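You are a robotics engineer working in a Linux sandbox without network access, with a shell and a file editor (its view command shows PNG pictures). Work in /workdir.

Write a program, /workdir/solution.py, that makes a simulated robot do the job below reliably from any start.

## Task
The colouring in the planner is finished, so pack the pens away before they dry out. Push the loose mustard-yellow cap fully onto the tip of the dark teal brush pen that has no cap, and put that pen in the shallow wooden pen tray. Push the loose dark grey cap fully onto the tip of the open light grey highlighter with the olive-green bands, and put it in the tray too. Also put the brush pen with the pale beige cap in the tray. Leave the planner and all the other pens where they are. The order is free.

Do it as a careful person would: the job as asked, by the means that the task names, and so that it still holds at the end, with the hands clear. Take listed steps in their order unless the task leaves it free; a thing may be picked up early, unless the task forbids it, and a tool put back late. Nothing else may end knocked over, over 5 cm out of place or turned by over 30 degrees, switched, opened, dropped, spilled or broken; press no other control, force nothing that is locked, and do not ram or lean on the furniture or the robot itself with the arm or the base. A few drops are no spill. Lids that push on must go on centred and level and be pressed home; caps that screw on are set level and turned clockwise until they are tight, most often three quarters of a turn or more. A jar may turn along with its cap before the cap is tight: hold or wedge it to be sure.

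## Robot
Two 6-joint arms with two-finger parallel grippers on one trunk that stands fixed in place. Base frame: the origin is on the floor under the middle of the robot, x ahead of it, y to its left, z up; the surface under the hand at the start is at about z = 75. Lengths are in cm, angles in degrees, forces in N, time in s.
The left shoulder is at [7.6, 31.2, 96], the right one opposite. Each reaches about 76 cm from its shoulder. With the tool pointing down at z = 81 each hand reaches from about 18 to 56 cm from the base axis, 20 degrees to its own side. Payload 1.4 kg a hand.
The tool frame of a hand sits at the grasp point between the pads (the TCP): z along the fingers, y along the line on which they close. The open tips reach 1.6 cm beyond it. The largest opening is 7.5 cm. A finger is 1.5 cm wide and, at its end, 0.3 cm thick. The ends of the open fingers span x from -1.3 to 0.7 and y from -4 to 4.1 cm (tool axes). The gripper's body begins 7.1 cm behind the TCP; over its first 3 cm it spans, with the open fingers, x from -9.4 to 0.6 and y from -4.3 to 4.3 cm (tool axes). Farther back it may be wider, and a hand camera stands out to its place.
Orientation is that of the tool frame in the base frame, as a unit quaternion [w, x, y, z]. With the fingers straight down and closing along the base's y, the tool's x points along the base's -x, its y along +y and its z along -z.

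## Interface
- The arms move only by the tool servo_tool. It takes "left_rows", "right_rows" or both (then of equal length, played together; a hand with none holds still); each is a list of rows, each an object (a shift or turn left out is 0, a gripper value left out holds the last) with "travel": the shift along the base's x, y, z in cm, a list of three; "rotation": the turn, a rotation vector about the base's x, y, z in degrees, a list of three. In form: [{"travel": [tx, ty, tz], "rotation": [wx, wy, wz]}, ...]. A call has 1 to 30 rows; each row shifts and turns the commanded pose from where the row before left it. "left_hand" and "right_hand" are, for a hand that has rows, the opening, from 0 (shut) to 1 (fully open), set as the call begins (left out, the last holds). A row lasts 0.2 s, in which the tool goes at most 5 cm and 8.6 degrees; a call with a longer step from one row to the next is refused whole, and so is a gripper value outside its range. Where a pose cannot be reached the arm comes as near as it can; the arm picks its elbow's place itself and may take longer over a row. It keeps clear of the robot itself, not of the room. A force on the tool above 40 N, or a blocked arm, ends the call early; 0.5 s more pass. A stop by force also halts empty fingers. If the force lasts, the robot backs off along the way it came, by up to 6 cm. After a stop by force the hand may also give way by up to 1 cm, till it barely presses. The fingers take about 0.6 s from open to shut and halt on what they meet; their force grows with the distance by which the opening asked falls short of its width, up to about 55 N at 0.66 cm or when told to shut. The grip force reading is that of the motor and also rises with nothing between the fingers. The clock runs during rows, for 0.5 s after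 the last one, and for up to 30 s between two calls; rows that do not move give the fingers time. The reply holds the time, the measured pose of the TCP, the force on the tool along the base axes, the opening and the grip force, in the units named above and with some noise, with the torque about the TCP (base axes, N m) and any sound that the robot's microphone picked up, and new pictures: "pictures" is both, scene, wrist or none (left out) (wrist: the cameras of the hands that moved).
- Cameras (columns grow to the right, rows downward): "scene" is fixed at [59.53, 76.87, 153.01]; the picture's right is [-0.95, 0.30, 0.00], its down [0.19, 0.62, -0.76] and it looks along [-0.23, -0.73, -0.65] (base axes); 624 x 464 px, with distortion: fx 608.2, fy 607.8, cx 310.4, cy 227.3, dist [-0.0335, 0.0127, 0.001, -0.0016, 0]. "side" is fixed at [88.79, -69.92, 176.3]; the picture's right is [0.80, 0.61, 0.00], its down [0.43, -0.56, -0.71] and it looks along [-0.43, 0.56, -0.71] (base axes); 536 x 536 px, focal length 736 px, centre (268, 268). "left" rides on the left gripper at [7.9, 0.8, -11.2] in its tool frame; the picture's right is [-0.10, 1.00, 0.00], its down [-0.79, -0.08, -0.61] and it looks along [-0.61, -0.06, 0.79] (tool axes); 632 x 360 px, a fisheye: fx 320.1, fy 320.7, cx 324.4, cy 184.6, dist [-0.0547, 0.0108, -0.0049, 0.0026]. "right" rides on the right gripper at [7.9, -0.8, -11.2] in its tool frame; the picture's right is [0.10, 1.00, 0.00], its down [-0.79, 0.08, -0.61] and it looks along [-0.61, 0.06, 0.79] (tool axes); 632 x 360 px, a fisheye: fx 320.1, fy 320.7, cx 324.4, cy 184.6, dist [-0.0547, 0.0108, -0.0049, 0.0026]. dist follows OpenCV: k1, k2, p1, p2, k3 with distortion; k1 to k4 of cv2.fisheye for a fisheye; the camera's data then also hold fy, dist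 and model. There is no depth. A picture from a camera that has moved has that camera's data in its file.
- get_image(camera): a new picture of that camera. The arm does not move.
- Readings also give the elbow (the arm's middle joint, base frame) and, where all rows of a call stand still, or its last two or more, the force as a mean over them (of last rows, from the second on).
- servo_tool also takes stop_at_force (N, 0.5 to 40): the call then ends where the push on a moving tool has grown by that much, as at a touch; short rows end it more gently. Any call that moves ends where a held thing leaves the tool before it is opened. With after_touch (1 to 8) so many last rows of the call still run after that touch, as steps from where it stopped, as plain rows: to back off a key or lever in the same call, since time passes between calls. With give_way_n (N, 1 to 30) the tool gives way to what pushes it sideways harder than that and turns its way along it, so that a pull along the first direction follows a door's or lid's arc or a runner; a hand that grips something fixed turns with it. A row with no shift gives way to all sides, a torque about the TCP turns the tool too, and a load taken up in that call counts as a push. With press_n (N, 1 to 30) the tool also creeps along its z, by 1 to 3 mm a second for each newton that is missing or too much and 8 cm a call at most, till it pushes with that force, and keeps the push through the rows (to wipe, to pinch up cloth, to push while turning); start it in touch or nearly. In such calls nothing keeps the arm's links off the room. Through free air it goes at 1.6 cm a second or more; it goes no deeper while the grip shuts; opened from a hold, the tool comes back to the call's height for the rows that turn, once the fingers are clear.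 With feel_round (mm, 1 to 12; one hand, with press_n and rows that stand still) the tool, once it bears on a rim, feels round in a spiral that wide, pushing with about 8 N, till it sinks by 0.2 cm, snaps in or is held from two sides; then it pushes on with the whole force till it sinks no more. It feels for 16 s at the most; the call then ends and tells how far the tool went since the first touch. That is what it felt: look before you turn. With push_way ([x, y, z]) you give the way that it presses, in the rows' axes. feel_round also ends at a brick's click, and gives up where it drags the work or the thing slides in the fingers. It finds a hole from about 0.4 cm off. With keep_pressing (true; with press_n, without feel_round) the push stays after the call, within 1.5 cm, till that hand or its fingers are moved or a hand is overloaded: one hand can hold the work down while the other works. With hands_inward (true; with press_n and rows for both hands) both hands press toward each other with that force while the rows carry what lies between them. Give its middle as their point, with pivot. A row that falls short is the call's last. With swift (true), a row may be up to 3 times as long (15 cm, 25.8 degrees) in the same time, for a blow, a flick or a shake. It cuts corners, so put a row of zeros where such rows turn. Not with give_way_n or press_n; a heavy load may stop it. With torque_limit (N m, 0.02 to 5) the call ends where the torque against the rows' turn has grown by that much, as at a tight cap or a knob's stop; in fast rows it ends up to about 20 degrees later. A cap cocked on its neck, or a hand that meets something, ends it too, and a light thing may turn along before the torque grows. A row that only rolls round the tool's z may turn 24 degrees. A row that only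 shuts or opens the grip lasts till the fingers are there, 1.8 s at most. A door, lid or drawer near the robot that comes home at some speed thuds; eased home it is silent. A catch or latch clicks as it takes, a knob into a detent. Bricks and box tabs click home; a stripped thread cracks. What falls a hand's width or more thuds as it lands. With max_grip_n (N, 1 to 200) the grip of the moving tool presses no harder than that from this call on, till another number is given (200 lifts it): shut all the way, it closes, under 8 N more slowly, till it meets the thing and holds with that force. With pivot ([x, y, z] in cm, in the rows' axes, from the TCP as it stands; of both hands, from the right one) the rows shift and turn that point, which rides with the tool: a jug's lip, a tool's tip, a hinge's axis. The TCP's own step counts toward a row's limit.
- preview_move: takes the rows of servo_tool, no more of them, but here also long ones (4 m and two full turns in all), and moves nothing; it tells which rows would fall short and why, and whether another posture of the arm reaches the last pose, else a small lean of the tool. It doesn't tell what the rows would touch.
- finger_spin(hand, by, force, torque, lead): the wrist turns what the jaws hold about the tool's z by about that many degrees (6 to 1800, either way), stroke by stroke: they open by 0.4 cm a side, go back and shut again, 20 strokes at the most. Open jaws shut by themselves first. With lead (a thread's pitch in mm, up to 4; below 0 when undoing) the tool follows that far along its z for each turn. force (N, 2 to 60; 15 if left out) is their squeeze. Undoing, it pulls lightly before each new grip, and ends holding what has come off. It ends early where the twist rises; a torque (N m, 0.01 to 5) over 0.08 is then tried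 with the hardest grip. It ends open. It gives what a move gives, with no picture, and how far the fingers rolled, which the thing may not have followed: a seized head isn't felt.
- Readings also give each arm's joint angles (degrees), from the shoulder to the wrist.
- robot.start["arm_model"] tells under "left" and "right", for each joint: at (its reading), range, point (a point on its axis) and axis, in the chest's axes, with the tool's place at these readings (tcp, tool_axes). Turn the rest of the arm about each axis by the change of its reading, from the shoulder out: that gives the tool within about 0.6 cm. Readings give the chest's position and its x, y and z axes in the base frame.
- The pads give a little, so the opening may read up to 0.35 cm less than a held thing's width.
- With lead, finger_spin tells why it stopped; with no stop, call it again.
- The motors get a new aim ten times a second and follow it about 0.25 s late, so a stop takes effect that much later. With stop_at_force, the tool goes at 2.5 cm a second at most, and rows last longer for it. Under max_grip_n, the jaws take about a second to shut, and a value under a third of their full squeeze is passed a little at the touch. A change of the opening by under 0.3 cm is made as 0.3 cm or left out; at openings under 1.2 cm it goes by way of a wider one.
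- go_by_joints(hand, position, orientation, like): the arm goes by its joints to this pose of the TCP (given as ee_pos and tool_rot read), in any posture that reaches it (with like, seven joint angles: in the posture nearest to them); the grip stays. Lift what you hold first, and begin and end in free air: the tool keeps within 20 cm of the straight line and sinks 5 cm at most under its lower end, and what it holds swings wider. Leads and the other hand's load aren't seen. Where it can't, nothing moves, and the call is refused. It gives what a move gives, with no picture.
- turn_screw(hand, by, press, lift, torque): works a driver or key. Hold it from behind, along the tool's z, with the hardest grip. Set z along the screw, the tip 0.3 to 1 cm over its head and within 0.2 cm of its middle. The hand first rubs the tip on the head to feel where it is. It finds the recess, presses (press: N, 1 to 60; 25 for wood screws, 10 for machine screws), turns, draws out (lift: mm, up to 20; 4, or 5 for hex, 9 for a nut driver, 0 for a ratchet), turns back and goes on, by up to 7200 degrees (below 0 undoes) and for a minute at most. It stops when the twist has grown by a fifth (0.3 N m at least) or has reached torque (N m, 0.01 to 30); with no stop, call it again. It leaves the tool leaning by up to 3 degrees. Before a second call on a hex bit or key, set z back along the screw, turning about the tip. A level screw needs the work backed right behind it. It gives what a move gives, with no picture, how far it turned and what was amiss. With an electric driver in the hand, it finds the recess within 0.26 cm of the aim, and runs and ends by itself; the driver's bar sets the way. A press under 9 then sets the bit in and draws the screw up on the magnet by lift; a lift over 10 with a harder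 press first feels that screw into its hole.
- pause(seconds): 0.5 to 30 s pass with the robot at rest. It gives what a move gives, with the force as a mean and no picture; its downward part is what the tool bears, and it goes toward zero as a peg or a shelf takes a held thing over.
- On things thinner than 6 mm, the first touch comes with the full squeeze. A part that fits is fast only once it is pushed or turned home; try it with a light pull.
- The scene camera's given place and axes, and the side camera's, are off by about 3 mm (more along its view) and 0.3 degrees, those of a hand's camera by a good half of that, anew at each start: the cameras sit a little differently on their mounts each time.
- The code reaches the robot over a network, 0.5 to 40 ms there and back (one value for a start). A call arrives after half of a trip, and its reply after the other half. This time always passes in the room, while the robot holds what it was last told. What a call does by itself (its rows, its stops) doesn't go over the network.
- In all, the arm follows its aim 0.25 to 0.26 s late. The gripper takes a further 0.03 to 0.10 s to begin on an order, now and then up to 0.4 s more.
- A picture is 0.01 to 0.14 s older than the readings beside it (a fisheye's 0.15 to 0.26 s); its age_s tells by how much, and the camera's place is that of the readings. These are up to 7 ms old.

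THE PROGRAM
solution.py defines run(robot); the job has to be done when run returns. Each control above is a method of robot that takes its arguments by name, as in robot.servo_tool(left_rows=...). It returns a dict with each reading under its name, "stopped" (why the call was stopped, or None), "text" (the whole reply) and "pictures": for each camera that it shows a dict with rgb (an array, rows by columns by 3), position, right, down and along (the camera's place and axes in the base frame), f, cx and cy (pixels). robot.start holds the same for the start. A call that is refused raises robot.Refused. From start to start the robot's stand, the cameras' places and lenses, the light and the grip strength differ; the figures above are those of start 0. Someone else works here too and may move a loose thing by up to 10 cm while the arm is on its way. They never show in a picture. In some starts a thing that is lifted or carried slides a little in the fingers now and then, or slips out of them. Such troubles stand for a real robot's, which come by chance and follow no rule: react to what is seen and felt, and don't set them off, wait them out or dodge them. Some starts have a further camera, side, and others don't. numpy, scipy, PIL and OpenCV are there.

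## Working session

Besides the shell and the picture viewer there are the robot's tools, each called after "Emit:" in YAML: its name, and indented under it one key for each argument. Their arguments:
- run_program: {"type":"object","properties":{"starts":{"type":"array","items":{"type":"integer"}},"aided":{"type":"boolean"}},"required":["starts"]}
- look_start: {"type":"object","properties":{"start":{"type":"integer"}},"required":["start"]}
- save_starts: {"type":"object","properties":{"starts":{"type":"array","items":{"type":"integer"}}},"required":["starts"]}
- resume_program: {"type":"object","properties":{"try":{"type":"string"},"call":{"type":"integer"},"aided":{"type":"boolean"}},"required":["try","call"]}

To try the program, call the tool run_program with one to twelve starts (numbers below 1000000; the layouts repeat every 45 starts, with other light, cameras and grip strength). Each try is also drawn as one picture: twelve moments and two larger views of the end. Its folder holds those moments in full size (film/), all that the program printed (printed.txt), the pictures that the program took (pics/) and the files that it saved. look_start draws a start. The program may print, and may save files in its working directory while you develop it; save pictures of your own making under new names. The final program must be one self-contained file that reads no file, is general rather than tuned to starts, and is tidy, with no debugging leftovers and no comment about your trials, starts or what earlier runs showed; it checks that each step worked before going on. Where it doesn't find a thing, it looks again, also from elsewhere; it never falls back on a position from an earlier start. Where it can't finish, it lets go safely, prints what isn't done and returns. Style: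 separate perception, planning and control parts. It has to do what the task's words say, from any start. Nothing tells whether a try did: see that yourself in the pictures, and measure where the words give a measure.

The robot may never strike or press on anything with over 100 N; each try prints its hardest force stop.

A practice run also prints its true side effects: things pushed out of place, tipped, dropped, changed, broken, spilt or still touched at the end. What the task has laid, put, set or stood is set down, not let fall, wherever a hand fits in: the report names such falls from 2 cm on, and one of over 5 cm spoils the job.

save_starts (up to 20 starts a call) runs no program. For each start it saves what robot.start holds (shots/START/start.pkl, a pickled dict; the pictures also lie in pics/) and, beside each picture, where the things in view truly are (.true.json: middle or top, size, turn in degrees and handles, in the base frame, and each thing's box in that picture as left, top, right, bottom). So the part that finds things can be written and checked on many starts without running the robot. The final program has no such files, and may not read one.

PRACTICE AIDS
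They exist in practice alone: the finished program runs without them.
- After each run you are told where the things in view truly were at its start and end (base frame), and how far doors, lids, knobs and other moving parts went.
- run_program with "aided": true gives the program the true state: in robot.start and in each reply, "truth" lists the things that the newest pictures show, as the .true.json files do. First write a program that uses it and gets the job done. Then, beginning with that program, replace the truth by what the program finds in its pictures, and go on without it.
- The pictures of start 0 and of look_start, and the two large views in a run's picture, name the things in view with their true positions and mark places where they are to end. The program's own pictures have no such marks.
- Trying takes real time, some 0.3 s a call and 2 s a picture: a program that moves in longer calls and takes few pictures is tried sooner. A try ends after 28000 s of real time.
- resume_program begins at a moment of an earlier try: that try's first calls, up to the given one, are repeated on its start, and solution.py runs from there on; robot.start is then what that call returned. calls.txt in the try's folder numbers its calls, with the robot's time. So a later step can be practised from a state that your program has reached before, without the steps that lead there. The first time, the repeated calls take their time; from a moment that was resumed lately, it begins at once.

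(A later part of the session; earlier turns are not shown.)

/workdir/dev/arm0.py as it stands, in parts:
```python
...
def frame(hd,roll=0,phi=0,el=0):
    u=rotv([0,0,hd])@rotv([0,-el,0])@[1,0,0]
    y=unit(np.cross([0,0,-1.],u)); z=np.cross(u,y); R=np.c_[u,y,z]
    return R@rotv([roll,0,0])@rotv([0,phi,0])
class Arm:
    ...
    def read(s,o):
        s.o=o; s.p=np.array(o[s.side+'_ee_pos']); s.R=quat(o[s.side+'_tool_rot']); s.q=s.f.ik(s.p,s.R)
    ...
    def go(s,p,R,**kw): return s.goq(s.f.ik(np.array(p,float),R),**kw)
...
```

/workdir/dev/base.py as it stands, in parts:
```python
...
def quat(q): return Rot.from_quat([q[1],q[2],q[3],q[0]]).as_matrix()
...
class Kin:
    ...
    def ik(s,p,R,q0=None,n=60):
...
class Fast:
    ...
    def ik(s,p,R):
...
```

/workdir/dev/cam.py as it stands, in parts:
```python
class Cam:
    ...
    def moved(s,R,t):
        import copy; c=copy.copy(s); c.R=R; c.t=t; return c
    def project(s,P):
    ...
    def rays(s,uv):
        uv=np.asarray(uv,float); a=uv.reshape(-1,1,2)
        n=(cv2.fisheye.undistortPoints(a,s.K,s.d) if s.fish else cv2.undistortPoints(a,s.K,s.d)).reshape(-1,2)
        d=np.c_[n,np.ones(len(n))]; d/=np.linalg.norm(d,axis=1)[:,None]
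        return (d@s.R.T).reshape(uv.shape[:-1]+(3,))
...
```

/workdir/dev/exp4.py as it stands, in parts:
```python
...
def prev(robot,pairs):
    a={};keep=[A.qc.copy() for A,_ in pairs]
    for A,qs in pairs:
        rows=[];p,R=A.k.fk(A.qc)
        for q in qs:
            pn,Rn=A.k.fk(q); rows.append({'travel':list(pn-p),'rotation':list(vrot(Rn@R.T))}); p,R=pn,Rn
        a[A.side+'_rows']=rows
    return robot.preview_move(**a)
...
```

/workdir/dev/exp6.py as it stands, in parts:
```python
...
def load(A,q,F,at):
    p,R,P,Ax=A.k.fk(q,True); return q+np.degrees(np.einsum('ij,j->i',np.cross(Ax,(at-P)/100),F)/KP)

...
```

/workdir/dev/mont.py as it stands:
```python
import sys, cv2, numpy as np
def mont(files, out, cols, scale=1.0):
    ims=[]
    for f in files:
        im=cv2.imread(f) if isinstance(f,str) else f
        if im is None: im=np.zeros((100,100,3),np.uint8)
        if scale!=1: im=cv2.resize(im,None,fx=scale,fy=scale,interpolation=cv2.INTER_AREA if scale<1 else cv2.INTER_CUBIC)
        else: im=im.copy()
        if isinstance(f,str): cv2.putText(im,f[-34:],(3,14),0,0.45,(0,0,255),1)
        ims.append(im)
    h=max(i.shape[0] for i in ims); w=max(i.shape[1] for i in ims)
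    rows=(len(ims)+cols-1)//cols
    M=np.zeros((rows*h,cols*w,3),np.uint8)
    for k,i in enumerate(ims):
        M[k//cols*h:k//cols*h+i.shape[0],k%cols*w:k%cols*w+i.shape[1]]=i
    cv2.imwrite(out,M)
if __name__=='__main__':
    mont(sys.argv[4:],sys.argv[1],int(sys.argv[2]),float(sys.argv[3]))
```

View /workdir/out/a.png

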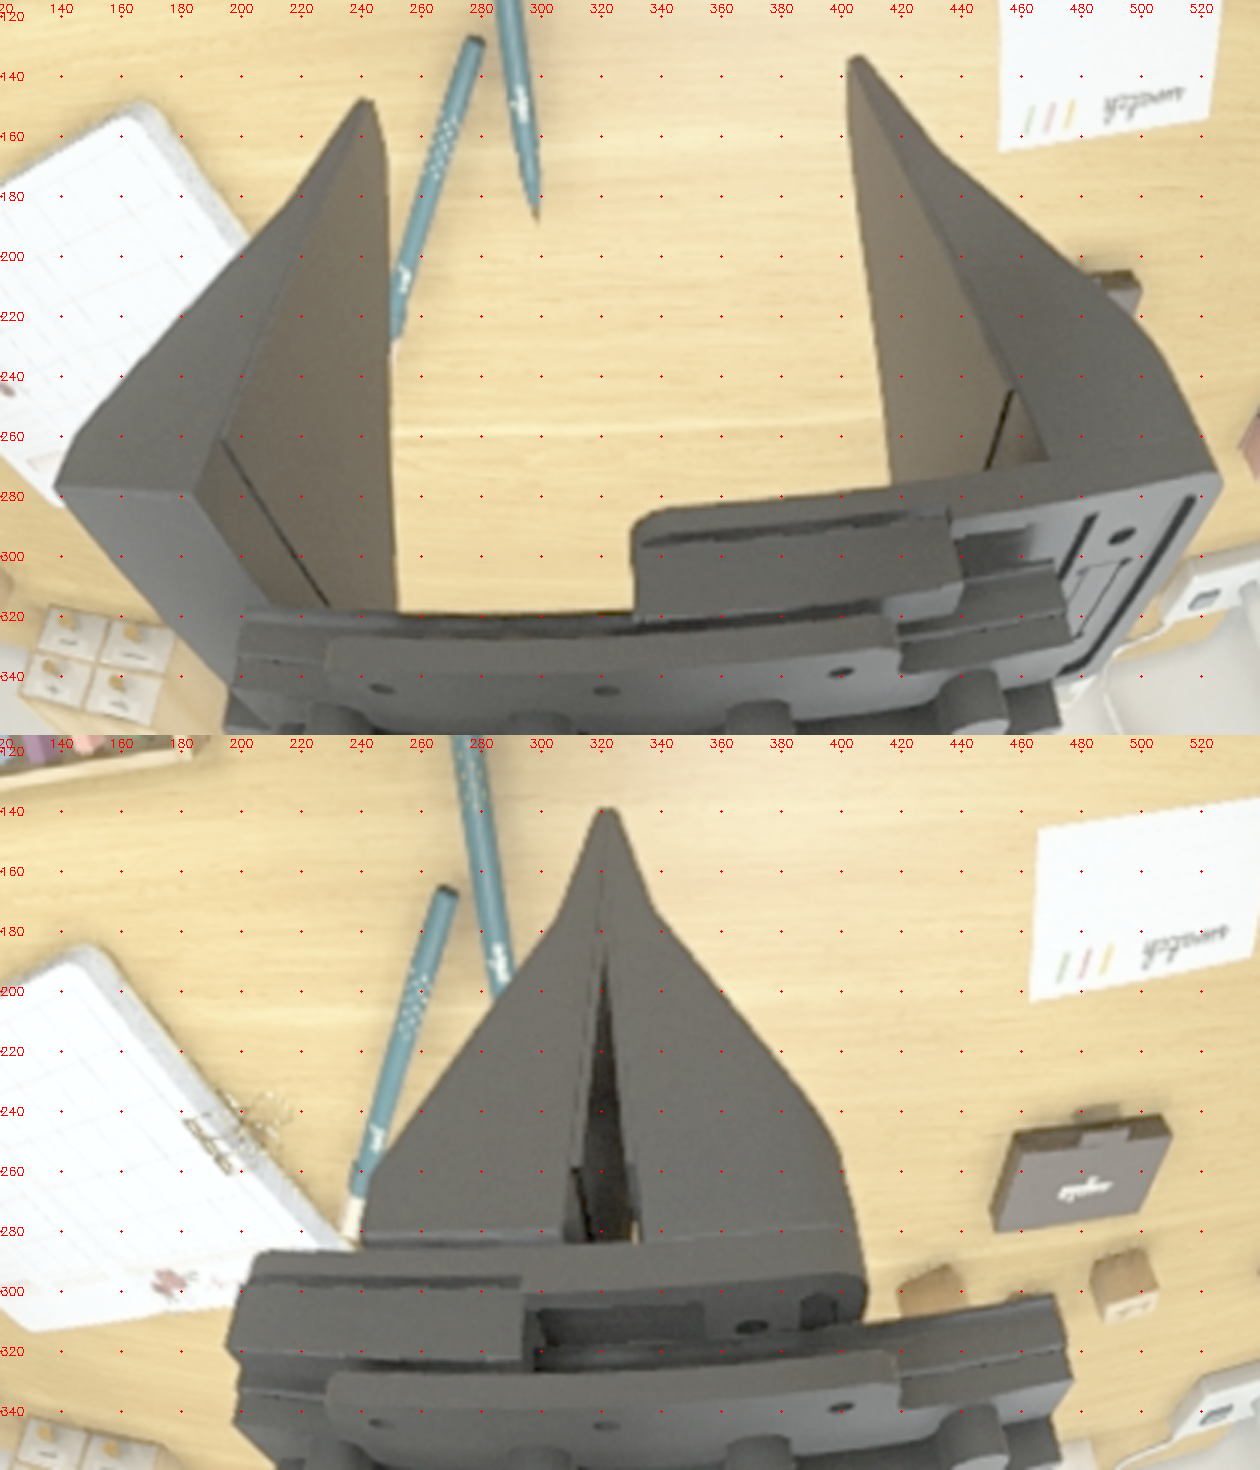

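```bash
cd /workdir; cat > dev/t8.py <<'E'
for m in 'base cam reg'.split(): exec(open(f'dev/{m}.py').read())
np.set_printoptions(suppress=True,linewidth=200,precision=2)
log=pickle.load(open('runs/003_start1/log.pkl','rb'))
o=[o for n,k,o in log[1:] if 'left' in o['pictures']][0]
c=Cam(o['pictures']['left']); p=np.array(o['left_ee_pos']); R=quat(o['left_tool_rot'])
c=c.moved(R.T@c.R,R.T@(c.t-p)); print(c.t,c.R)
for nm,a,b,sg in[('tipL',(241,148),(319,139),-1),('tipR',(405,134),(323,139),1),('kneeL',(215,184),(305,178),-1),('kneeR',(433,165),(338,175),1),('outL',(145,260),(246,256),-1),('cornL',(138,276),(240,280),-1),('innerL',(184,278),(307,280),-1),('cornR',(527,276),(409,300),1),('padL',(194,262),(311,259),-1),('padR',(457,245),(331,259),1),('bar',(332,288),(205,290),1)]:
    f=lambda x:np.r_[c.project(x+[0,sg*3.745,0])-a,c.project(x)-b]
    r=least_squares(f,np.zeros(3)); print(nm,r.x,r.fun)
for uv,sg in[((247,158),-1),((249,175),-1),((250,240),-1),((252,318),-1),((402,140),1),((402,160),1),((409,220),1),((417,276),1)]:
    d=c.rays(np.array(uv,float)); print(uv,c.t+d*(sg*3.745-c.t[1])/d[1])
for s in range(0,40,4):
    d=pickle.load(open(f'shots/{s}/start.pkl','rb'))
    for h in('left','right'):
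        c=Cam(d['pictures'][h]); p=np.array(d[h+'_ee_pos']); R=quat(d[h+'_tool_rot']); c=c.moved(R.T@c.R,R.T@(c.t-p)); print(s,h,c.t,c.R[:,2],c.K[[0,0,1],[0,2,2]],c.w,c.h,end=' | ')
    print()
E
python3 dev/t8.py
```

```text
[  7.92   0.81 -11.25] [[-0.1  -0.79 -0.61]
 [ 1.   -0.08 -0.06]
 [-0.   -0.61  0.79]]
tipL [ 0.72 -0.14  1.5 ] [-0.06 -0.52  0.04  0.5 ]
tipR [0.82 0.06 1.28] [-0.03 -0.49  0.04  0.49]
kneeL [ 0.74 -0.64 -1.36] [ 0.08  0.87 -0.07 -0.82]
kneeR [ 0.81  0.63 -1.41] [ 0.1   1.37 -0.11 -1.33]
outL [ 1.02 -2.17 -5.49] [ 0.09 -2.51  0.05  2.18]
cornL [ 0.86 -2.29 -6.18] [ 0.   -0.05 -0.    0.04]
innerL [ 0.94 -0.35 -6.25] [-0.05  1.14 -0.05 -1.02]
cornR [ 0.62  2.32 -6.95] [ 0.26  1.06 -0.12 -0.96]
padL [ 0.82 -0.27 -5.46] [ 0.   -0.21  0.01  0.19]
padR [ 0.84  0.3  -5.5 ] [ 0.08  0.56 -0.04 -0.54]
bar [ 0.65 -3.45 -6.4 ] [ 0.02  0.31  0.01 -0.34]
(247, 158) [ 0.06 -3.75  1.56]
(249, 175) [-0.69 -3.75  1.18]
(250, 240) [-2.64 -3.75 -1.32]
(252, 318) [-4.62 -3.75 -4.44]
(402, 140) [0.3  3.75 1.61]
(402, 160) [-0.72  3.75  1.44]
(409, 220) [-2.57  3.75 -0.83]
(417, 276) [-3.6   3.75 -3.34]
0 left [  7.97   0.77 -11.27] [-0.61 -0.06  0.79] [320.1 324.4 184.6] 632 360 | 0 right [  7.98  -0.71 -11.18] [-0.61  0.06  0.79] [320.1 324.4 184.6] 632 360 | 
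4 left [  7.86   0.74 -11.26] [-0.61 -0.06  0.79] [320.1 324.4 184.6] 632 360 | 4 right [  7.84  -0.85 -11.17] [-0.61  0.06  0.79] [320.1 324.4 184.6] 632 360 | 
8 left [  7.94   0.8  -11.26] [-0.61 -0.06  0.79] [320.1 324.4 184.6] 632 360 | 8 right [  7.86  -0.68 -11.19] [-0.61  0.06  0.79] [320.1 324.4 184.6] 632 360 | 
12 left [  7.93   0.75 -11.29] [-0.61 -0.06  0.79] [320.1 324.4 184.6] 632 360 | 12 right [  7.99  -0.75 -11.21] [-0.61  0.06  0.79] [320.1 324.4 184.6] 632 360 | 
16 left [  7.96   0.77 -11.28] [-0.61 -0.06  0.79] [320.1 324.4 184.6] 632 360 | 16 right [  7.96  -0.72 -11.21] [-0.61  0.06  0.79] [320.1 324.4 184.6] 632 360 | 
20 left [  7.88   0.72 -11.27] [-0.61 -0.06  0.79] [320.1 324.4 184.6] 632 360 | 20 right [  7.93  -0.86 -11.21] [-0.61  0.06  0.79] [320.1 324.4 184.6] 632 360 | 
24 left [  7.97   0.77 -11.25] [-0.61 -0.06  0.79] [320.1 324.4 184.6] 632 360 | 24 right [  7.99  -0.67 -11.19] [-0.61  0.06  0.79] [320.1 324.4 184.6] 632 360 | 
28 left [  7.92   0.85 -11.27] [-0.61 -0.06  0.79] [320.1 324.4 184.6] 632 360 | 28 right [  7.8   -0.72 -11.18] [-0.61  0.06  0.79] [320.1 324.4 184.6] 632 360 | 
32 left [  7.95   0.74 -11.28] [-0.61 -0.06  0.79] [320.1 324.4 184.6] 632 360 | 32 right [  7.98  -0.81 -11.21] [-0.61  0.06  0.79] [320.1 324.4 184.6] 632 360 | 
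36 left [  7.87   0.74 -11.26] [-0.61 -0.06  0.79] [320.1 324.4 184.6] 632 360 | 36 right [  7.96  -0.86 -11.18] [-0.61  0.06  0.79] [320.1 324.4 184.6] 632 360 | 
```

```bash
cd /workdir; cat > dev/t9.py <<'E'
for m in 'base cam'.split(): exec(open(f'dev/{m}.py').read())
ims=[]
for s,cn in((4,'scene'),(7,'scene'),(9,'scene'),(13,'side')):
    d=pickle.load(open(f'shots/{s}/start.pkl','rb')); c=Cam(d['pictures'][cn]); im=((c.rgb[...,::-1]/255.)**.6*255).astype(np.uint8).copy()
    k=1.5; im=cv2.resize(im,None,fx=k,fy=k)
    X=(-10,10);Y=(-40,40);Z=(83,89)
    import itertools
    P=np.array(list(itertools.product(X,Y,Z)),float)
    for i in range(8):
        for j in range(i):
            if (P[i]!=P[j]).sum()==1:
                uv=(c.project(np.linspace(P[i],P[j],20))*k).astype(np.int32); cv2.polylines(im,[uv],False,(0,0,255),1)
    R=quat(d['right_tool_rot']); p=np.array(d['right_ee_pos'])
    for pt,r in[((7.9,-.8,-11.2),.2),((-4.4,0,-16.6),.2),((0,0,0),.2),((-4.4,0,-24),.2)]:
        cv2.circle(im,tuple((c.project(p+R@pt)*k).astype(int)),3,(0,255,0),-1)
    ims.append(im[:600])
exec(open('dev/mont.py').read().split('if __name__')[0]); mont(ims,'out/a.png',2)
E
python3 dev/t9.py
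```

```text
(no output)
```

View /workdir/out/a.png

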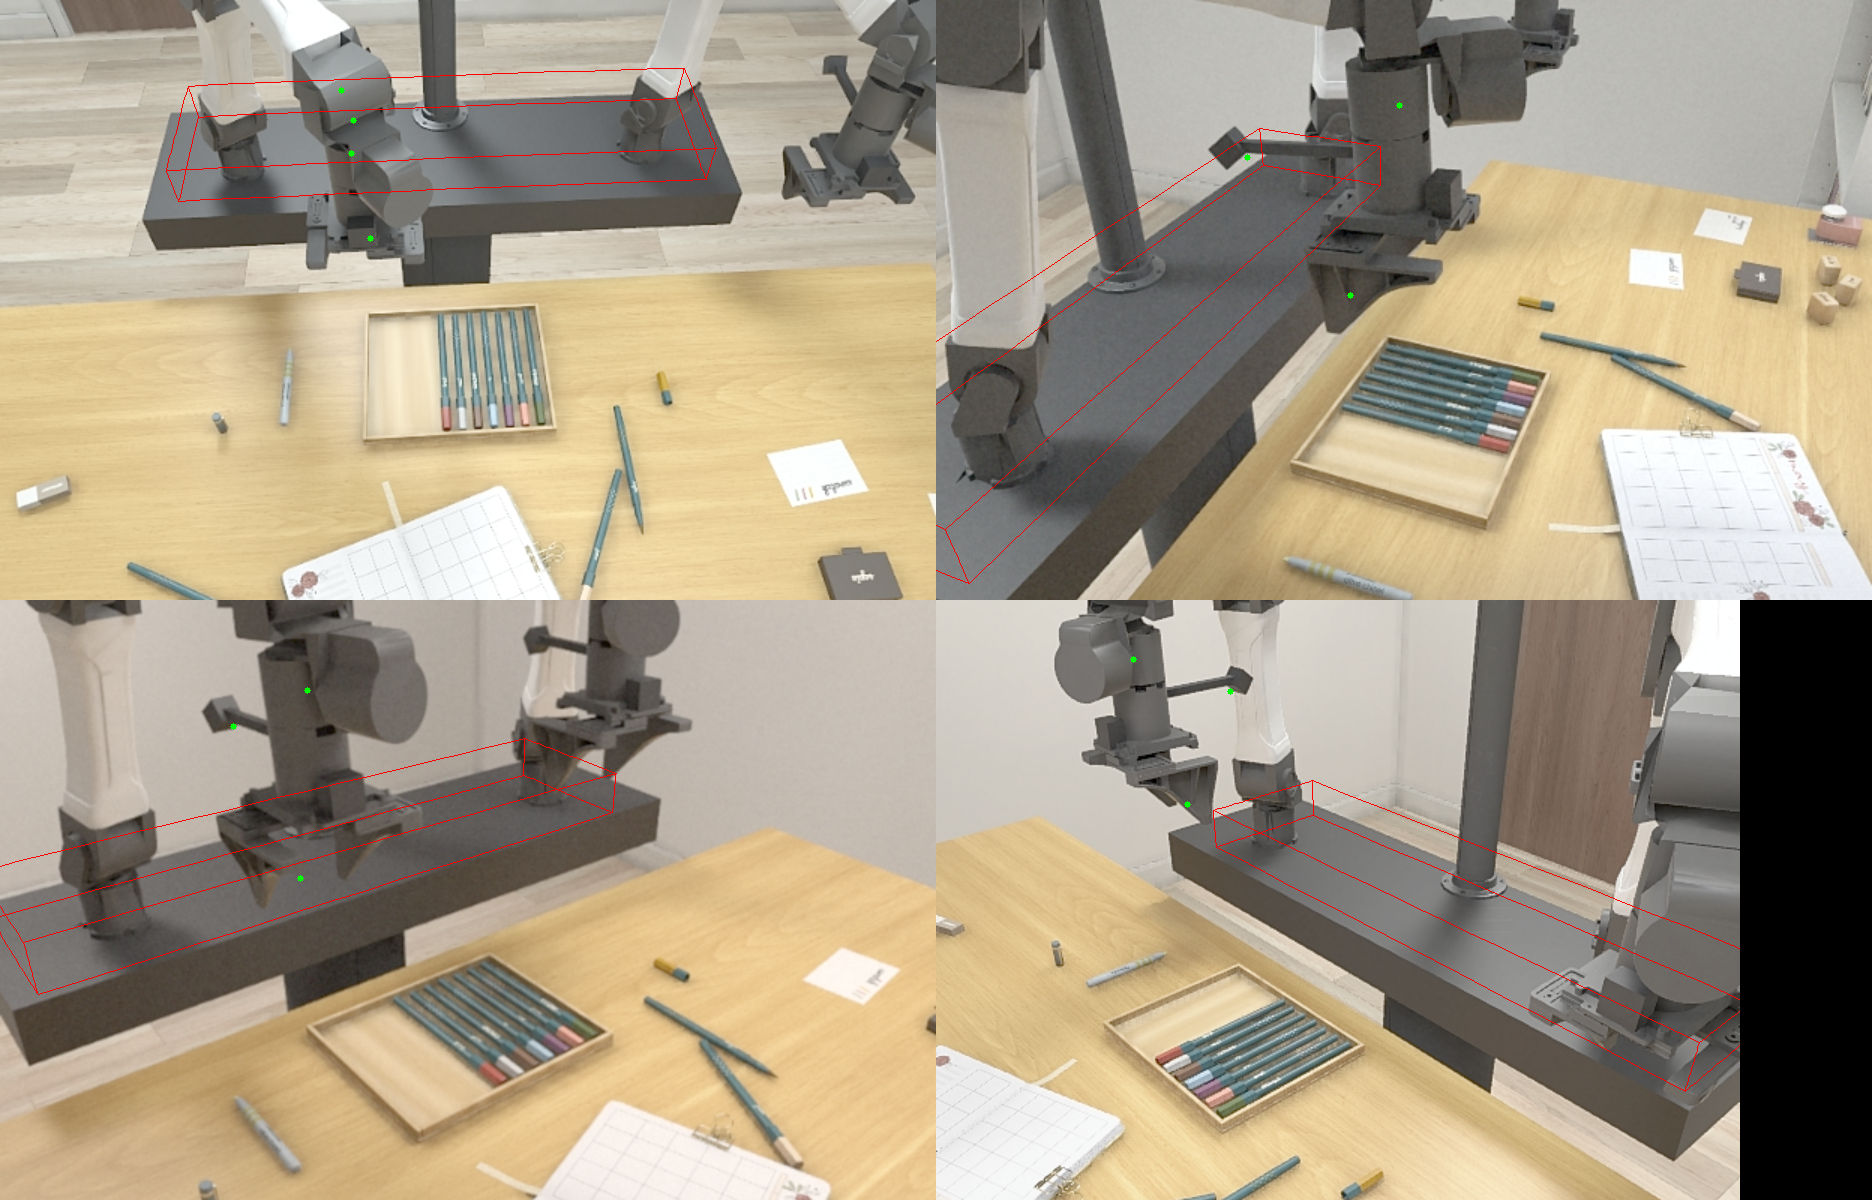

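```bash
cd /workdir; cat > dev/t10.py <<'E'
for m in 'base cam reg'.split(): exec(open(f'dev/{m}.py').read())
np.set_printoptions(suppress=True,linewidth=200,precision=2)
C=[Cam(pickle.load(open(f'shots/{s}/start.pkl','rb'))['pictures'][cn]) for s,cn in((4,'scene'),(7,'scene'),(9,'scene'),(13,'side'))]
for nm,obs in dict(ftr={0:(143,221),2:(10,408),3:(234,235)},ftl={0:(741,193),2:(660,199),3:(736,527)},fbr={0:(158,249),2:(30,464),3:(236,268)},fbl={0:(731,222),2:(657,238),3:(738,561)}).items():
    r=least_squares(lambda x:np.concatenate([C[i].project(x)-np.array(u)/1.5 for i,u in obs.items()]),[10,0,85]); print(nm,r.x,r.fun)
z=84
print(C[0].on(np.array([[172,113],[700,97.]])/1.5,z))
for s,i,uv in((7,1,(1227-936,148)),(9,2,(220,114)),(13,3,(1240-936,82))):
    d=pickle.load(open(f'shots/{s}/start.pkl','rb')); R=quat(d['right_tool_rot']); p=np.array(d['right_ee_pos'])
    c=C[i].moved(R.T@C[i].R,R.T@(C[i].t-p)); r=c.rays(np.array(uv)/1.5); print(c.t+r*(-.8-c.t[1])/r[1])
E
python3 dev/t10.py
```

```text
ftr [ 16.08 -43.35  85.8 ] [-0.57 -2.14  0.9   1.43 -0.23 -0.5 ]
ftl [17.25 42.62 85.51] [-0.36  4.14  2.93  5.53  3.02 -5.91]
fbr [ 16.56 -43.15  79.97] [-1.06 -0.4   0.16 -0.65 -0.12  1.61]
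fbl [16.28 43.13 80.04] [ 0.42 -0.59  0.51  1.45  0.09 -0.67]
[[-10.06 -44.1   84.  ]
 [ -8.98  43.59  84.  ]]
[  9.71  -0.8  -11.67]
[ 10.52  -0.8  -11.67]
[  9.27  -0.8  -12.03]
```

```bash
mkdir -p /workdir/src; cd /workdir; python3 - <<'E'
import pickle,numpy as np
for s in range(0,40,3):
    d=pickle.load(open(f'shots/{s}/start.pkl','rb')); print(s,d['chest position'],d['left_ee_pos'],d['right_ee_pos'],d['left_grip_width'])
E
cat > src/a_geometry.py <<'E'
"""Cap the open brush pen and the highlighter, and pack them and the beige-capped pen into the tray.

Lengths are in cm, angles in degrees, forces in N.  The parts, in order:
geometry and models, perception, planning, control, and the job itself.
"""

from dataclasses import dataclass

import cv2
import numpy as np
from scipy.optimize import least_squares
from scipy.spatial.transform import Rotation

# ======================================================================
# Geometry and models
# ======================================================================

TABLE_Z = 75.0
UP = np.array([0.0, 0.0, 1.0])


def norm(v):
    return np.linalg.norm(v, axis=-1)


def unit(v):
    v = np.asarray(v, float)
    return v / norm(v)[..., None]


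def dot(a, b):
    return (a * b).sum(-1)


def apply(matrix, v):
    return (matrix @ np.asarray(v, float)[..., None])[..., 0]


def angle_between(a, b):
    return np.degrees(np.arccos(np.clip(dot(unit(a), unit(b)), -1, 1)))


def turn_about(axis, degrees):
    """Rotation matrices about one axis, for any array of angles."""
    cross = np.cross(np.eye(3), axis)
    a = np.radians(degrees)[..., None, None]
    return np.eye(3) + np.sin(a) * cross + (1 - np.cos(a)) * (cross @ cross)


def turn(vector):
    return Rotation.from_rotvec(vector, degrees=True).as_matrix()


def turn_vector(matrix):
    return Rotation.from_matrix(matrix).as_rotvec(degrees=True)


def direction(heading, rise=0.0):
    h, r = np.broadcast_arrays(np.radians(heading), np.radians(rise))
    return np.stack([np.cos(h) * np.cos(r), np.sin(h) * np.cos(r), np.sin(r)], -1)


def heading_of(v):
    return np.degrees(np.arctan2(v[..., 1], v[..., 0]))


def hand_axes(way, roll=0.0, lean=0.0):
    """Tool axes with the camera toward `way` and the fingers down, then rolled
    about that way and leant away from the camera's side."""
    way = unit(way)
    across = unit(np.cross(way, UP))
    upright = np.stack([way, across, np.cross(way, across)], -1)
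    return upright @ turn_about([1, 0, 0], roll) @ turn_about([0, 1, 0], lean)


def grid(*axes):
    """All combinations of the given values, as flat arrays."""
    return [a.ravel() for a in np.meshgrid(*[np.asarray(a, float) for a in axes], indexing="ij")]


class Kinematics:
    """One arm's chain.  `error` holds what calibration finds: six joint offsets,
    a shift and a tilt of the arm's foot, and a shift of the lens on the hand."""

    READINGS = [0, 1, 3, 4, 5, 6]
    STIFFNESS = np.array([80.0, 80.0, 80.0, 10.0, 10.0, 10.0])  # N m / rad

    def __init__(self, start, side):
        model = start["arm_model"][side]
        chest, origin = np.array(start["chest axes"]).T, np.array(start["chest position"])
        self.side = side
        self.error = np.zeros(14)
        self.rest = np.array(model["at"])[self.READINGS]
        self.points = np.array(model["point"])[self.READINGS] @ chest.T + origin
        self.axes = unit(np.array(model["axis"])[self.READINGS] @ chest.T)
        self.tcp = chest @ np.array(model["tcp"]) + origin
        self.tool = Rotation.from_matrix(chest @ np.array(model["tool_axes"]).T).as_matrix()

        tcp, tool, joints, axes = self.chain(np.array([0.0, 0.0, 90.0, 90.0, 90.0, 0.0]))
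        upper, fore = joints[2] - joints[1], joints[3] - joints[2]
        self.foot = np.array([joints[0, 0], joints[0, 1], joints[1, 2]])
        self.shoulder = joints[1, 0] - joints[0, 0]
        self.lengths = np.hypot(upper[0], upper[2]), np.hypot(fore[0], fore[2]), joints[3, 2] - joints[4, 2]
        self.straight = np.degrees(np.arctan2(fore[2], fore[0]))
        self.wrist = tool.T @ (np.array([joints[5, 0], joints[5, 1], joints[4, 2]]) - tcp)
        self.signs = np.sign([axes[0, 2], axes[4, 0], axes[5, 2]])
        self.low, self.high = np.array(model["range"], float)[self.READINGS].T
        self.low[2], self.high[2] = self.straight + 15, 160
        self.low[4], self.high[4] = self.low[4] + 15, self.high[4] - 15

    def chain(self, q):
        """TCP, tool axes, joint points and joint axes, as the motors read them."""
        axes_now, shift = np.broadcast_to(np.eye(3), q.shape[:-1] + (3, 3)), 0.0
        points, axes = [], []
        for i, (point, axis) in enumerate(zip(self.points, self.axes)):
            points.append(axes_now @ point + shift)
            axes.append(axes_now @ axis)
            axes_now = axes_now @ turn_about(axis, q[..., i] - self.rest[i])
            shift = points[-1] - axes_now @ point
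        return axes_now @ self.tcp + shift, axes_now @ self.tool, np.stack(points, -2), np.stack(axes, -2)

    def read_joints(self, tcp, tool):
        """Joint angles for a pose as the motors read it."""
        upper, fore, link = self.lengths
        wrist = tcp + tool @ self.wrist - self.foot
        azimuth = heading_of(wrist)
        out, across = direction(azimuth), direction(azimuth + 90)
        x, z = tool[..., 0], tool[..., 2]
        sway = np.arcsin(np.clip(dot(z, across), -1, 1))
        pitch = np.arctan2(dot(z, out), z[..., 2]) % (2 * np.pi)
        home = np.cos(pitch)[..., None] * out - np.sin(pitch)[..., None] * UP
        spin = np.arctan2(-dot(np.cross(home, x), z), dot(home, x))
        reach = norm(wrist[..., :2]) - link * np.sin(pitch) - self.shoulder
        height = wrist[..., 2] - link * np.cos(pitch)
        bend = np.arccos(np.clip((reach**2 + height**2 - upper**2 - fore**2) / (2 * upper * fore), -1, 1))
        lift = np.degrees(np.arctan2(reach, height) - np.arctan2(fore * np.sin(bend), upper + fore * np.cos(bend)))
        elbow = np.degrees(bend) + self.straight
        return np.stack([self.signs[0] * azimuth, lift, elbow, np.degrees(pitch) - lift - elbow,
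                         90 + self.signs[1] * np.degrees(sway), self.signs[2] * np.degrees(spin)], -1)

    def pose(self, q, error=None):
        """True TCP and tool axes at these joint readings."""
        error = self.error if error is None else error
        tcp, tool, _, _ = self.chain(q + error[:6])
        tilt = turn([error[9], error[10], 0.0])
        return self.foot + error[6:9] + (tcp - self.foot) @ tilt.T, tilt @ tool

    def joints(self, tcp, tool):
        """Joint readings that truly put the tool there."""
        tilt = turn([self.error[9], self.error[10], 0.0])
        tcp = self.foot + (np.asarray(tcp, float) - self.foot - self.error[6:9]) @ tilt
        return self.read_joints(tcp, tilt.T @ tool) - self.error[:6]

    def margin(self, q):
        """Degrees left to the nearest joint limit or stretched posture; below 0 out of reach."""
        bent = np.minimum(q[..., 2], q[..., 2] + self.error[2]) - self.low[2]
        return np.minimum(np.minimum(q - self.low, self.high - q).min(-1), bent)

    def strain(self, q, force, at):
        """How far beyond q the soft joints must be aimed to exert this force at that point."""
        _, _, points, axes = self.chain(q)
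        torque = dot(np.cross(axes, (at[..., None, :] - points) / 100), force[..., None, :])
        return np.degrees(torque / self.STIFFNESS)
E
cat > src/b_camera.py <<'E'


# ======================================================================
# Perception: pictures and calibration
# ======================================================================

FINGER_HULLS = (
    np.array([[0.75, 0, 1.6], [-0.7, 0, 1.6], [0.75, 0.25, 1.5], [0.8, 0.65, -1.4], [-2.8, 0, -1.4], [0.8, 0, -1.4]]),
    np.array([[0.8, 0, -1.4], [0.8, 0.65, -1.4], [-2.8, 0, -1.4], [1.0, 2.3, -5.4], [0.9, 2.4, -7.1], [-5.5, 0, -7.1],
              [0.9, 0, -7.1]]),
)
PALM_HULL = np.array([[x, y, z] for x, z in ((0.8, -6.3), (0.8, -10.0)) for y in np.linspace(-4.6, 4.6, 7)])


class View:
    """A hand camera's picture, placed by the calibrated arm."""

    def __init__(self, picture, kin, q, opening):
        self.rgb, self.kin, self.q, self.opening = picture["rgb"], kin, q, opening
        self.lens = np.array([[picture["f"], 0, picture["cx"]], [0, picture.get("fy", picture["f"]), picture["cy"]],
                              [0, 0, 1.0]])
        self.dist = np.array(picture["dist"], float)
        tcp, tool, _, _ = kin.chain(q)
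        axes = Rotation.from_matrix(np.array([picture["right"], picture["down"], picture["along"]]).T).as_matrix()
        self.mount = tool.T @ (np.array(picture["position"]) - tcp), tool.T @ axes
        self.place()
        rows, columns = np.indices(self.rgb.shape[:2])
        self.clear = (np.hypot(columns - picture["cx"], rows - picture["cy"]) < 0.97 * picture["f"]).astype(np.uint8)
        self.hide_hand(self.tcp, self.tool, opening)

    def pose_with(self, error):
        tcp, tool = self.kin.pose(self.q, error)
        return tcp + tool @ (self.mount[0] + error[11:]), tool @ self.mount[1]

    def place(self):
        self.tcp, self.tool = self.kin.pose(self.q)
        self.eye, self.axes = self.pose_with(self.kin.error)

    def hide(self, points, margin=4):
        """Mark the outline of these points as showing nothing of the table."""
        hull = cv2.convexHull(np.round(self.project(points)).astype(np.int32))
        cv2.fillConvexPoly(self.clear, hull, 0)
        cv2.polylines(self.clear, [hull], True, 0, 2 * margin)

    def hide_hand(self, tcp, tool, opening):
        for sign in (-1, 1):
            for hull in FINGER_HULLS:
                self.hide(tcp + ((hull + [0, opening / 2, 0]) * [1, sign, 1]) @ tool.T)
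        self.hide(tcp + PALM_HULL @ tool.T, 8)

    def project(self, points):
        local = (points - self.eye) @ self.axes
        radius = np.hypot(local[..., 0], local[..., 1]) + 1e-9
        angle = np.minimum(np.arctan2(radius, local[..., 2]), 1.5)
        scale = angle * np.polyval(np.r_[self.dist[::-1], 1], angle * angle) / radius
        return local[..., :2] * scale[..., None] * np.diag(self.lens)[:2] + self.lens[:2, 2]

    def local_rays(self, pixels):
        flat = cv2.fisheye.undistortPoints(np.asarray(pixels, float).reshape(-1, 1, 2), self.lens, self.dist)
        return unit(np.c_[flat[:, 0], np.ones(len(flat))])

    def sample(self, image, pixels):
        """Values of a picture-sized array at a 2-D array of pixel places."""
        return cv2.remap(image, pixels.astype(np.float32), None, cv2.INTER_LINEAR)

    def sees(self, pixels):
        return self.sample(self.clear * np.uint8(255), pixels) == 255

    def coarseness(self, points):
        """Roughly the cm that a pixel spans on a level surface at these points."""
        ray = points - self.eye
        return norm(ray) / self.lens[0, 0] * np.sqrt(norm(ray) / np.abs(ray[..., 2]))


class Plan:
    """A raster over the table: rows run along x, columns along y."""

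    def __init__(self, step, low=(12.0, -52.0), high=(80.0, 52.0)):
        self.step, self.low = step, np.array(low)
        self.xy = np.stack(np.meshgrid(*[np.arange(a, b, step) for a, b in zip(low, high)], indexing="ij"), -1)
        self.shape = self.xy.shape[:2]

    def points(self, z):
        return np.dstack([self.xy, np.full(self.shape, z)])

    def lookup(self, raster, points, outside=0.0):
        cell = np.round((points[..., :2] - self.low) / self.step).astype(int)
        inside = np.clip(cell, 0, np.array(self.shape) - 1)
        return np.where((cell == inside).all(-1), raster[inside[..., 0], inside[..., 1]], outside)


PATCH = 14


def grain(view, plan):
    """The view laid onto the table with only its fine texture left, and how coarse it is at each whole patch."""
    points = plan.points(TABLE_Z)
    pixels = view.project(points)
    grey = view.sample(cv2.GaussianBlur(np.log(view.rgb.mean(2, dtype=np.float32) + 10), (0, 0), 0.7), pixels)
    texture = cv2.GaussianBlur(grey, (0, 0), 0.9) - cv2.GaussianBlur(grey, (0, 0), 5)
    whole = cv2.erode(view.sees(pixels).astype(np.uint8), np.ones((2 * PATCH + 5,) * 2)) > 0
    return texture, np.where(whole, view.coarseness(points), np.inf)


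def match_patch(patch, texture, cell, reach):
    """Shift in cells at which the patch recurs near `cell`, and how sharply, or None."""
    span = PATCH + reach
    score = cv2.matchTemplate(texture[cell[0] - span:cell[0] + span + 1, cell[1] - span:cell[1] + span + 1], patch,
                              cv2.TM_CCOEFF_NORMED)
    i, j = np.unravel_index(score.argmax(), score.shape)
    if score[i, j] < 0.55 or min(i, j) == 0 or max(i, j) == 2 * reach:
        return None
    s = score[i - 1:i + 2, j - 1:j + 2].astype(float)
    mixed = (s[2, 0] + s[0, 2] - s[2, 2] - s[0, 0]) / 4
    bend = np.array([[2 * s[1, 1] - s[0, 1] - s[2, 1], mixed], [mixed, 2 * s[1, 1] - s[1, 0] - s[1, 2]]])
    if np.linalg.eigvalsh(bend)[0] < 1e-3:
        return None
    fine = np.linalg.solve(bend, [(s[2, 1] - s[0, 1]) / 2, (s[1, 2] - s[1, 0]) / 2])
    return np.array([i, j]) - reach + np.clip(fine, -1, 1), bend


def match_views(views, step, reach):
    """Places on the table that two views share: both views' numbers and rays, and a weight for their gap."""
    plan = Plan(step)
    textures, coarse = zip(*[grain(view, plan) for view in views])
    coarse, span, matches = np.array(coarse), PATCH + reach, []
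    for cell in np.transpose(grid(*[np.arange(span, n - span, PATCH) for n in plan.shape])).astype(int):
        here = coarse[:, cell[0], cell[1]]
        first, *others = np.argsort(here)[:6]
        patch = textures[first][cell[0] - PATCH:cell[0] + PATCH + 1, cell[1] - PATCH:cell[1] + PATCH + 1]
        point = np.r_[plan.xy[cell[0], cell[1]], TABLE_Z]
        for other in others:
            found = match_patch(patch, textures[other], cell, reach) if here[other] < 0.22 else None
            if found is None:
                continue
            pair = (views[first], point), (views[other], point + np.r_[found[0] * step, 0])
            rays = [unit(at - view.eye) for view, at in pair]
            parallax = (rays[0] / rays[0][2] - rays[1] / rays[1][2])[:2]
            height = 0.03 if patch.std() < 0.035 else 1.0
            spread = (step / 3) ** 2 * (0.04 * np.linalg.inv(found[1]) + np.eye(2))
            weight = np.linalg.cholesky(np.linalg.inv(spread + height**2 * np.outer(parallax, parallax))).T
            matches.append(([first, other], [ray @ view.axes for ray, (view, _) in zip(rays, pair)], weight))
    return [np.array(column) for column in zip(*matches)]


ERROR_SPREAD = np.array([1.5, 2, 2, 3, 3, 3.5, 2, 2, 1.5, 0.5, 1.0, 0.1, 0.1, 0.1])


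def adjust(views, step, reach, slack):
    """Refit the arms' errors so that the views agree about the table; gives the median misfit."""
    kins = list(dict.fromkeys(view.kin for view in views))
    matches = match_views(views, step, reach)
    if not matches:
        return np.inf
    numbers, rays, weights = matches
    read = np.array([view.kin.chain(view.q)[0] for view in views])

    def gaps(errors):
        own = dict(zip(kins, errors.reshape(len(kins), -1)))
        eyes, axes = map(np.array, zip(*[view.pose_with(own[view.kin]) for view in views]))
        ways = apply(axes[numbers], rays)
        ends = eyes[numbers] + ways * ((TABLE_Z - eyes[numbers][..., 2]) / ways[..., 2])[..., None]
        drift = np.array([view.kin.pose(view.q, own[view.kin])[0] for view in views]) - read
        return apply(weights, (ends[:, 0] - ends[:, 1])[:, :2]), drift

    def residuals(errors):
        gap, drift = gaps(errors)
        size = norm(gap)[:, None] + 1e-9
        gap = gap / size * slack * np.sqrt(np.log1p((size / slack) ** 2))
        return np.r_[0.5 * gap.ravel(), drift.ravel() / 1.5, errors / np.tile(ERROR_SPREAD, len(kins))]

    errors = least_squares(residuals, np.concatenate([kin.error for kin in kins]), max_nfev=25, ftol=1e-4).x
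    for kin, error in zip(kins, errors.reshape(len(kins), -1)):
        kin.error = error
    for view in views:
        view.place()
    return np.median(norm(gaps(errors)[0]))
E
cat > dev/dbg.py <<'E'

class Rec:
    def __init__(s,robot): s.r=robot; s.start=robot.start; s.log=[('start',{},robot.start)]; s.Refused=robot.Refused
    def __getattr__(s,n):
        f=getattr(s.r,n)
        def g(**k):
            o=f(**k); s.log.append((n,k,o)); return o
        return g
    def save(s):
        import pickle; pickle.dump(s.log,open('log.pkl','wb'))
np.set_printoptions(suppress=True,linewidth=200,precision=2)
def msg(o): return [l for l in o['text'].split('\n') if not l.startswith(('left_','right_','chest','time','left joints','right joints'))]
E
cat > dev/exp7.py <<'E'
SURVEY=[((24,30,99),180,0,10),((38,26,97),180,0,10),((47,22,91),175,0,-15),((34,6,97),170,0,10),((34,24,89),110,0,0),((34,20,89),250,0,0),((34,24,83),150,15,15),((30,-6,92),150,0,0),((33,-14,86),30,-50,0),((34,-12,88),10,-40,35),((32,10,92),160,0,0)]
def run(robot):
    robot=Rec(robot)
    try:
        L=Arm(robot,'left'); R=Arm(robot,'right')
        for A,g in((R,-1),(L,1)):
            A.go([22,48*g,98],frame(180+40*g),quiet=True)
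        robot.get_image(camera='scene')
        for A,g in((L,1),(R,-1)):
            for p,hd,ro,ph in SURVEY:
                o=A.go([p[0],p[1]*g,p[2]],frame(hd*g,ro*g,ph),pictures='wrist',quiet=True)
                if o['stopped'] or len(msg(o))>1: print(p,o['stopped'],msg(o))
            if g==-1 and robot.start['left_ee_pos'][0]==31.66:
              for ph in(0,-15,15):
                qs=[A.f.ik(np.array([x,-7,76.6]),frame(180,0,ph)) for x in np.arange(34,14,-1.)]
                print(ph,msg(prev(robot,[(A,qs)])))
            A.go([22,48*g,98],frame(180+40*g),quiet=True)
    finally: robot.save()
E
(cat dev/base.py dev/rec.py dev/arm0.py; sed -n 1,9p dev/exp4.py; cat dev/exp7.py) > solution.py
```

```text
0 [-0.02, -0.03, 95.99] [31.66, 53.39, 95.77] [26.22, -7.75, 101.42] 7.49
3 [-0.01, -0.0, 95.99] [25.58, 47.3, 98.31] [31.02, -12.42, 98.35] 7.5
6 [0.01, -0.01, 96.01] [29.36, 15.72, 102.05] [31.8, -9.66, 95.77] 7.5
9 [0.01, 0.0, 95.99] [30.22, 14.08, 100.19] [33.09, -21.45, 99.26] 7.5
12 [0.0, 0.02, 96.0] [25.71, 47.29, 100.5] [30.85, -12.33, 95.77] 7.5
15 [0.01, 0.02, 95.99] [30.93, 13.45, 101.49] [30.08, -14.23, 101.69] 7.5
18 [-0.01, 0.01, 96.0] [34.07, 20.2, 97.98] [26.05, -8.23, 99.31] 7.5
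21 [-0.0, -0.01, 95.98] [30.54, 13.2, 100.24] [30.79, -12.71, 95.81] 7.49
24 [-0.01, 0.03, 96.0] [27.46, 44.84, 95.74] [35.2, -17.65, 95.75] 7.49
27 [-0.03, -0.01, 95.97] [27.21, 44.69, 95.6] [29.99, -14.4, 100.48] 7.5
30 [-0.0, -0.01, 95.99] [27.34, 44.66, 98.48] [35.17, -17.77, 95.74] 7.49
33 [0.01, 0.02, 95.99] [27.49, 44.93, 99.67] [34.36, -19.1, 95.73] 7.52
36 [-0.01, 0.01, 96.0] [25.44, 47.47, 98.0] [30.68, -12.96, 95.81] 7.5
39 [0.0, 0.02, 96.01] [31.63, 53.4, 95.88] [25.58, -9.2, 101.5] 7.5
```

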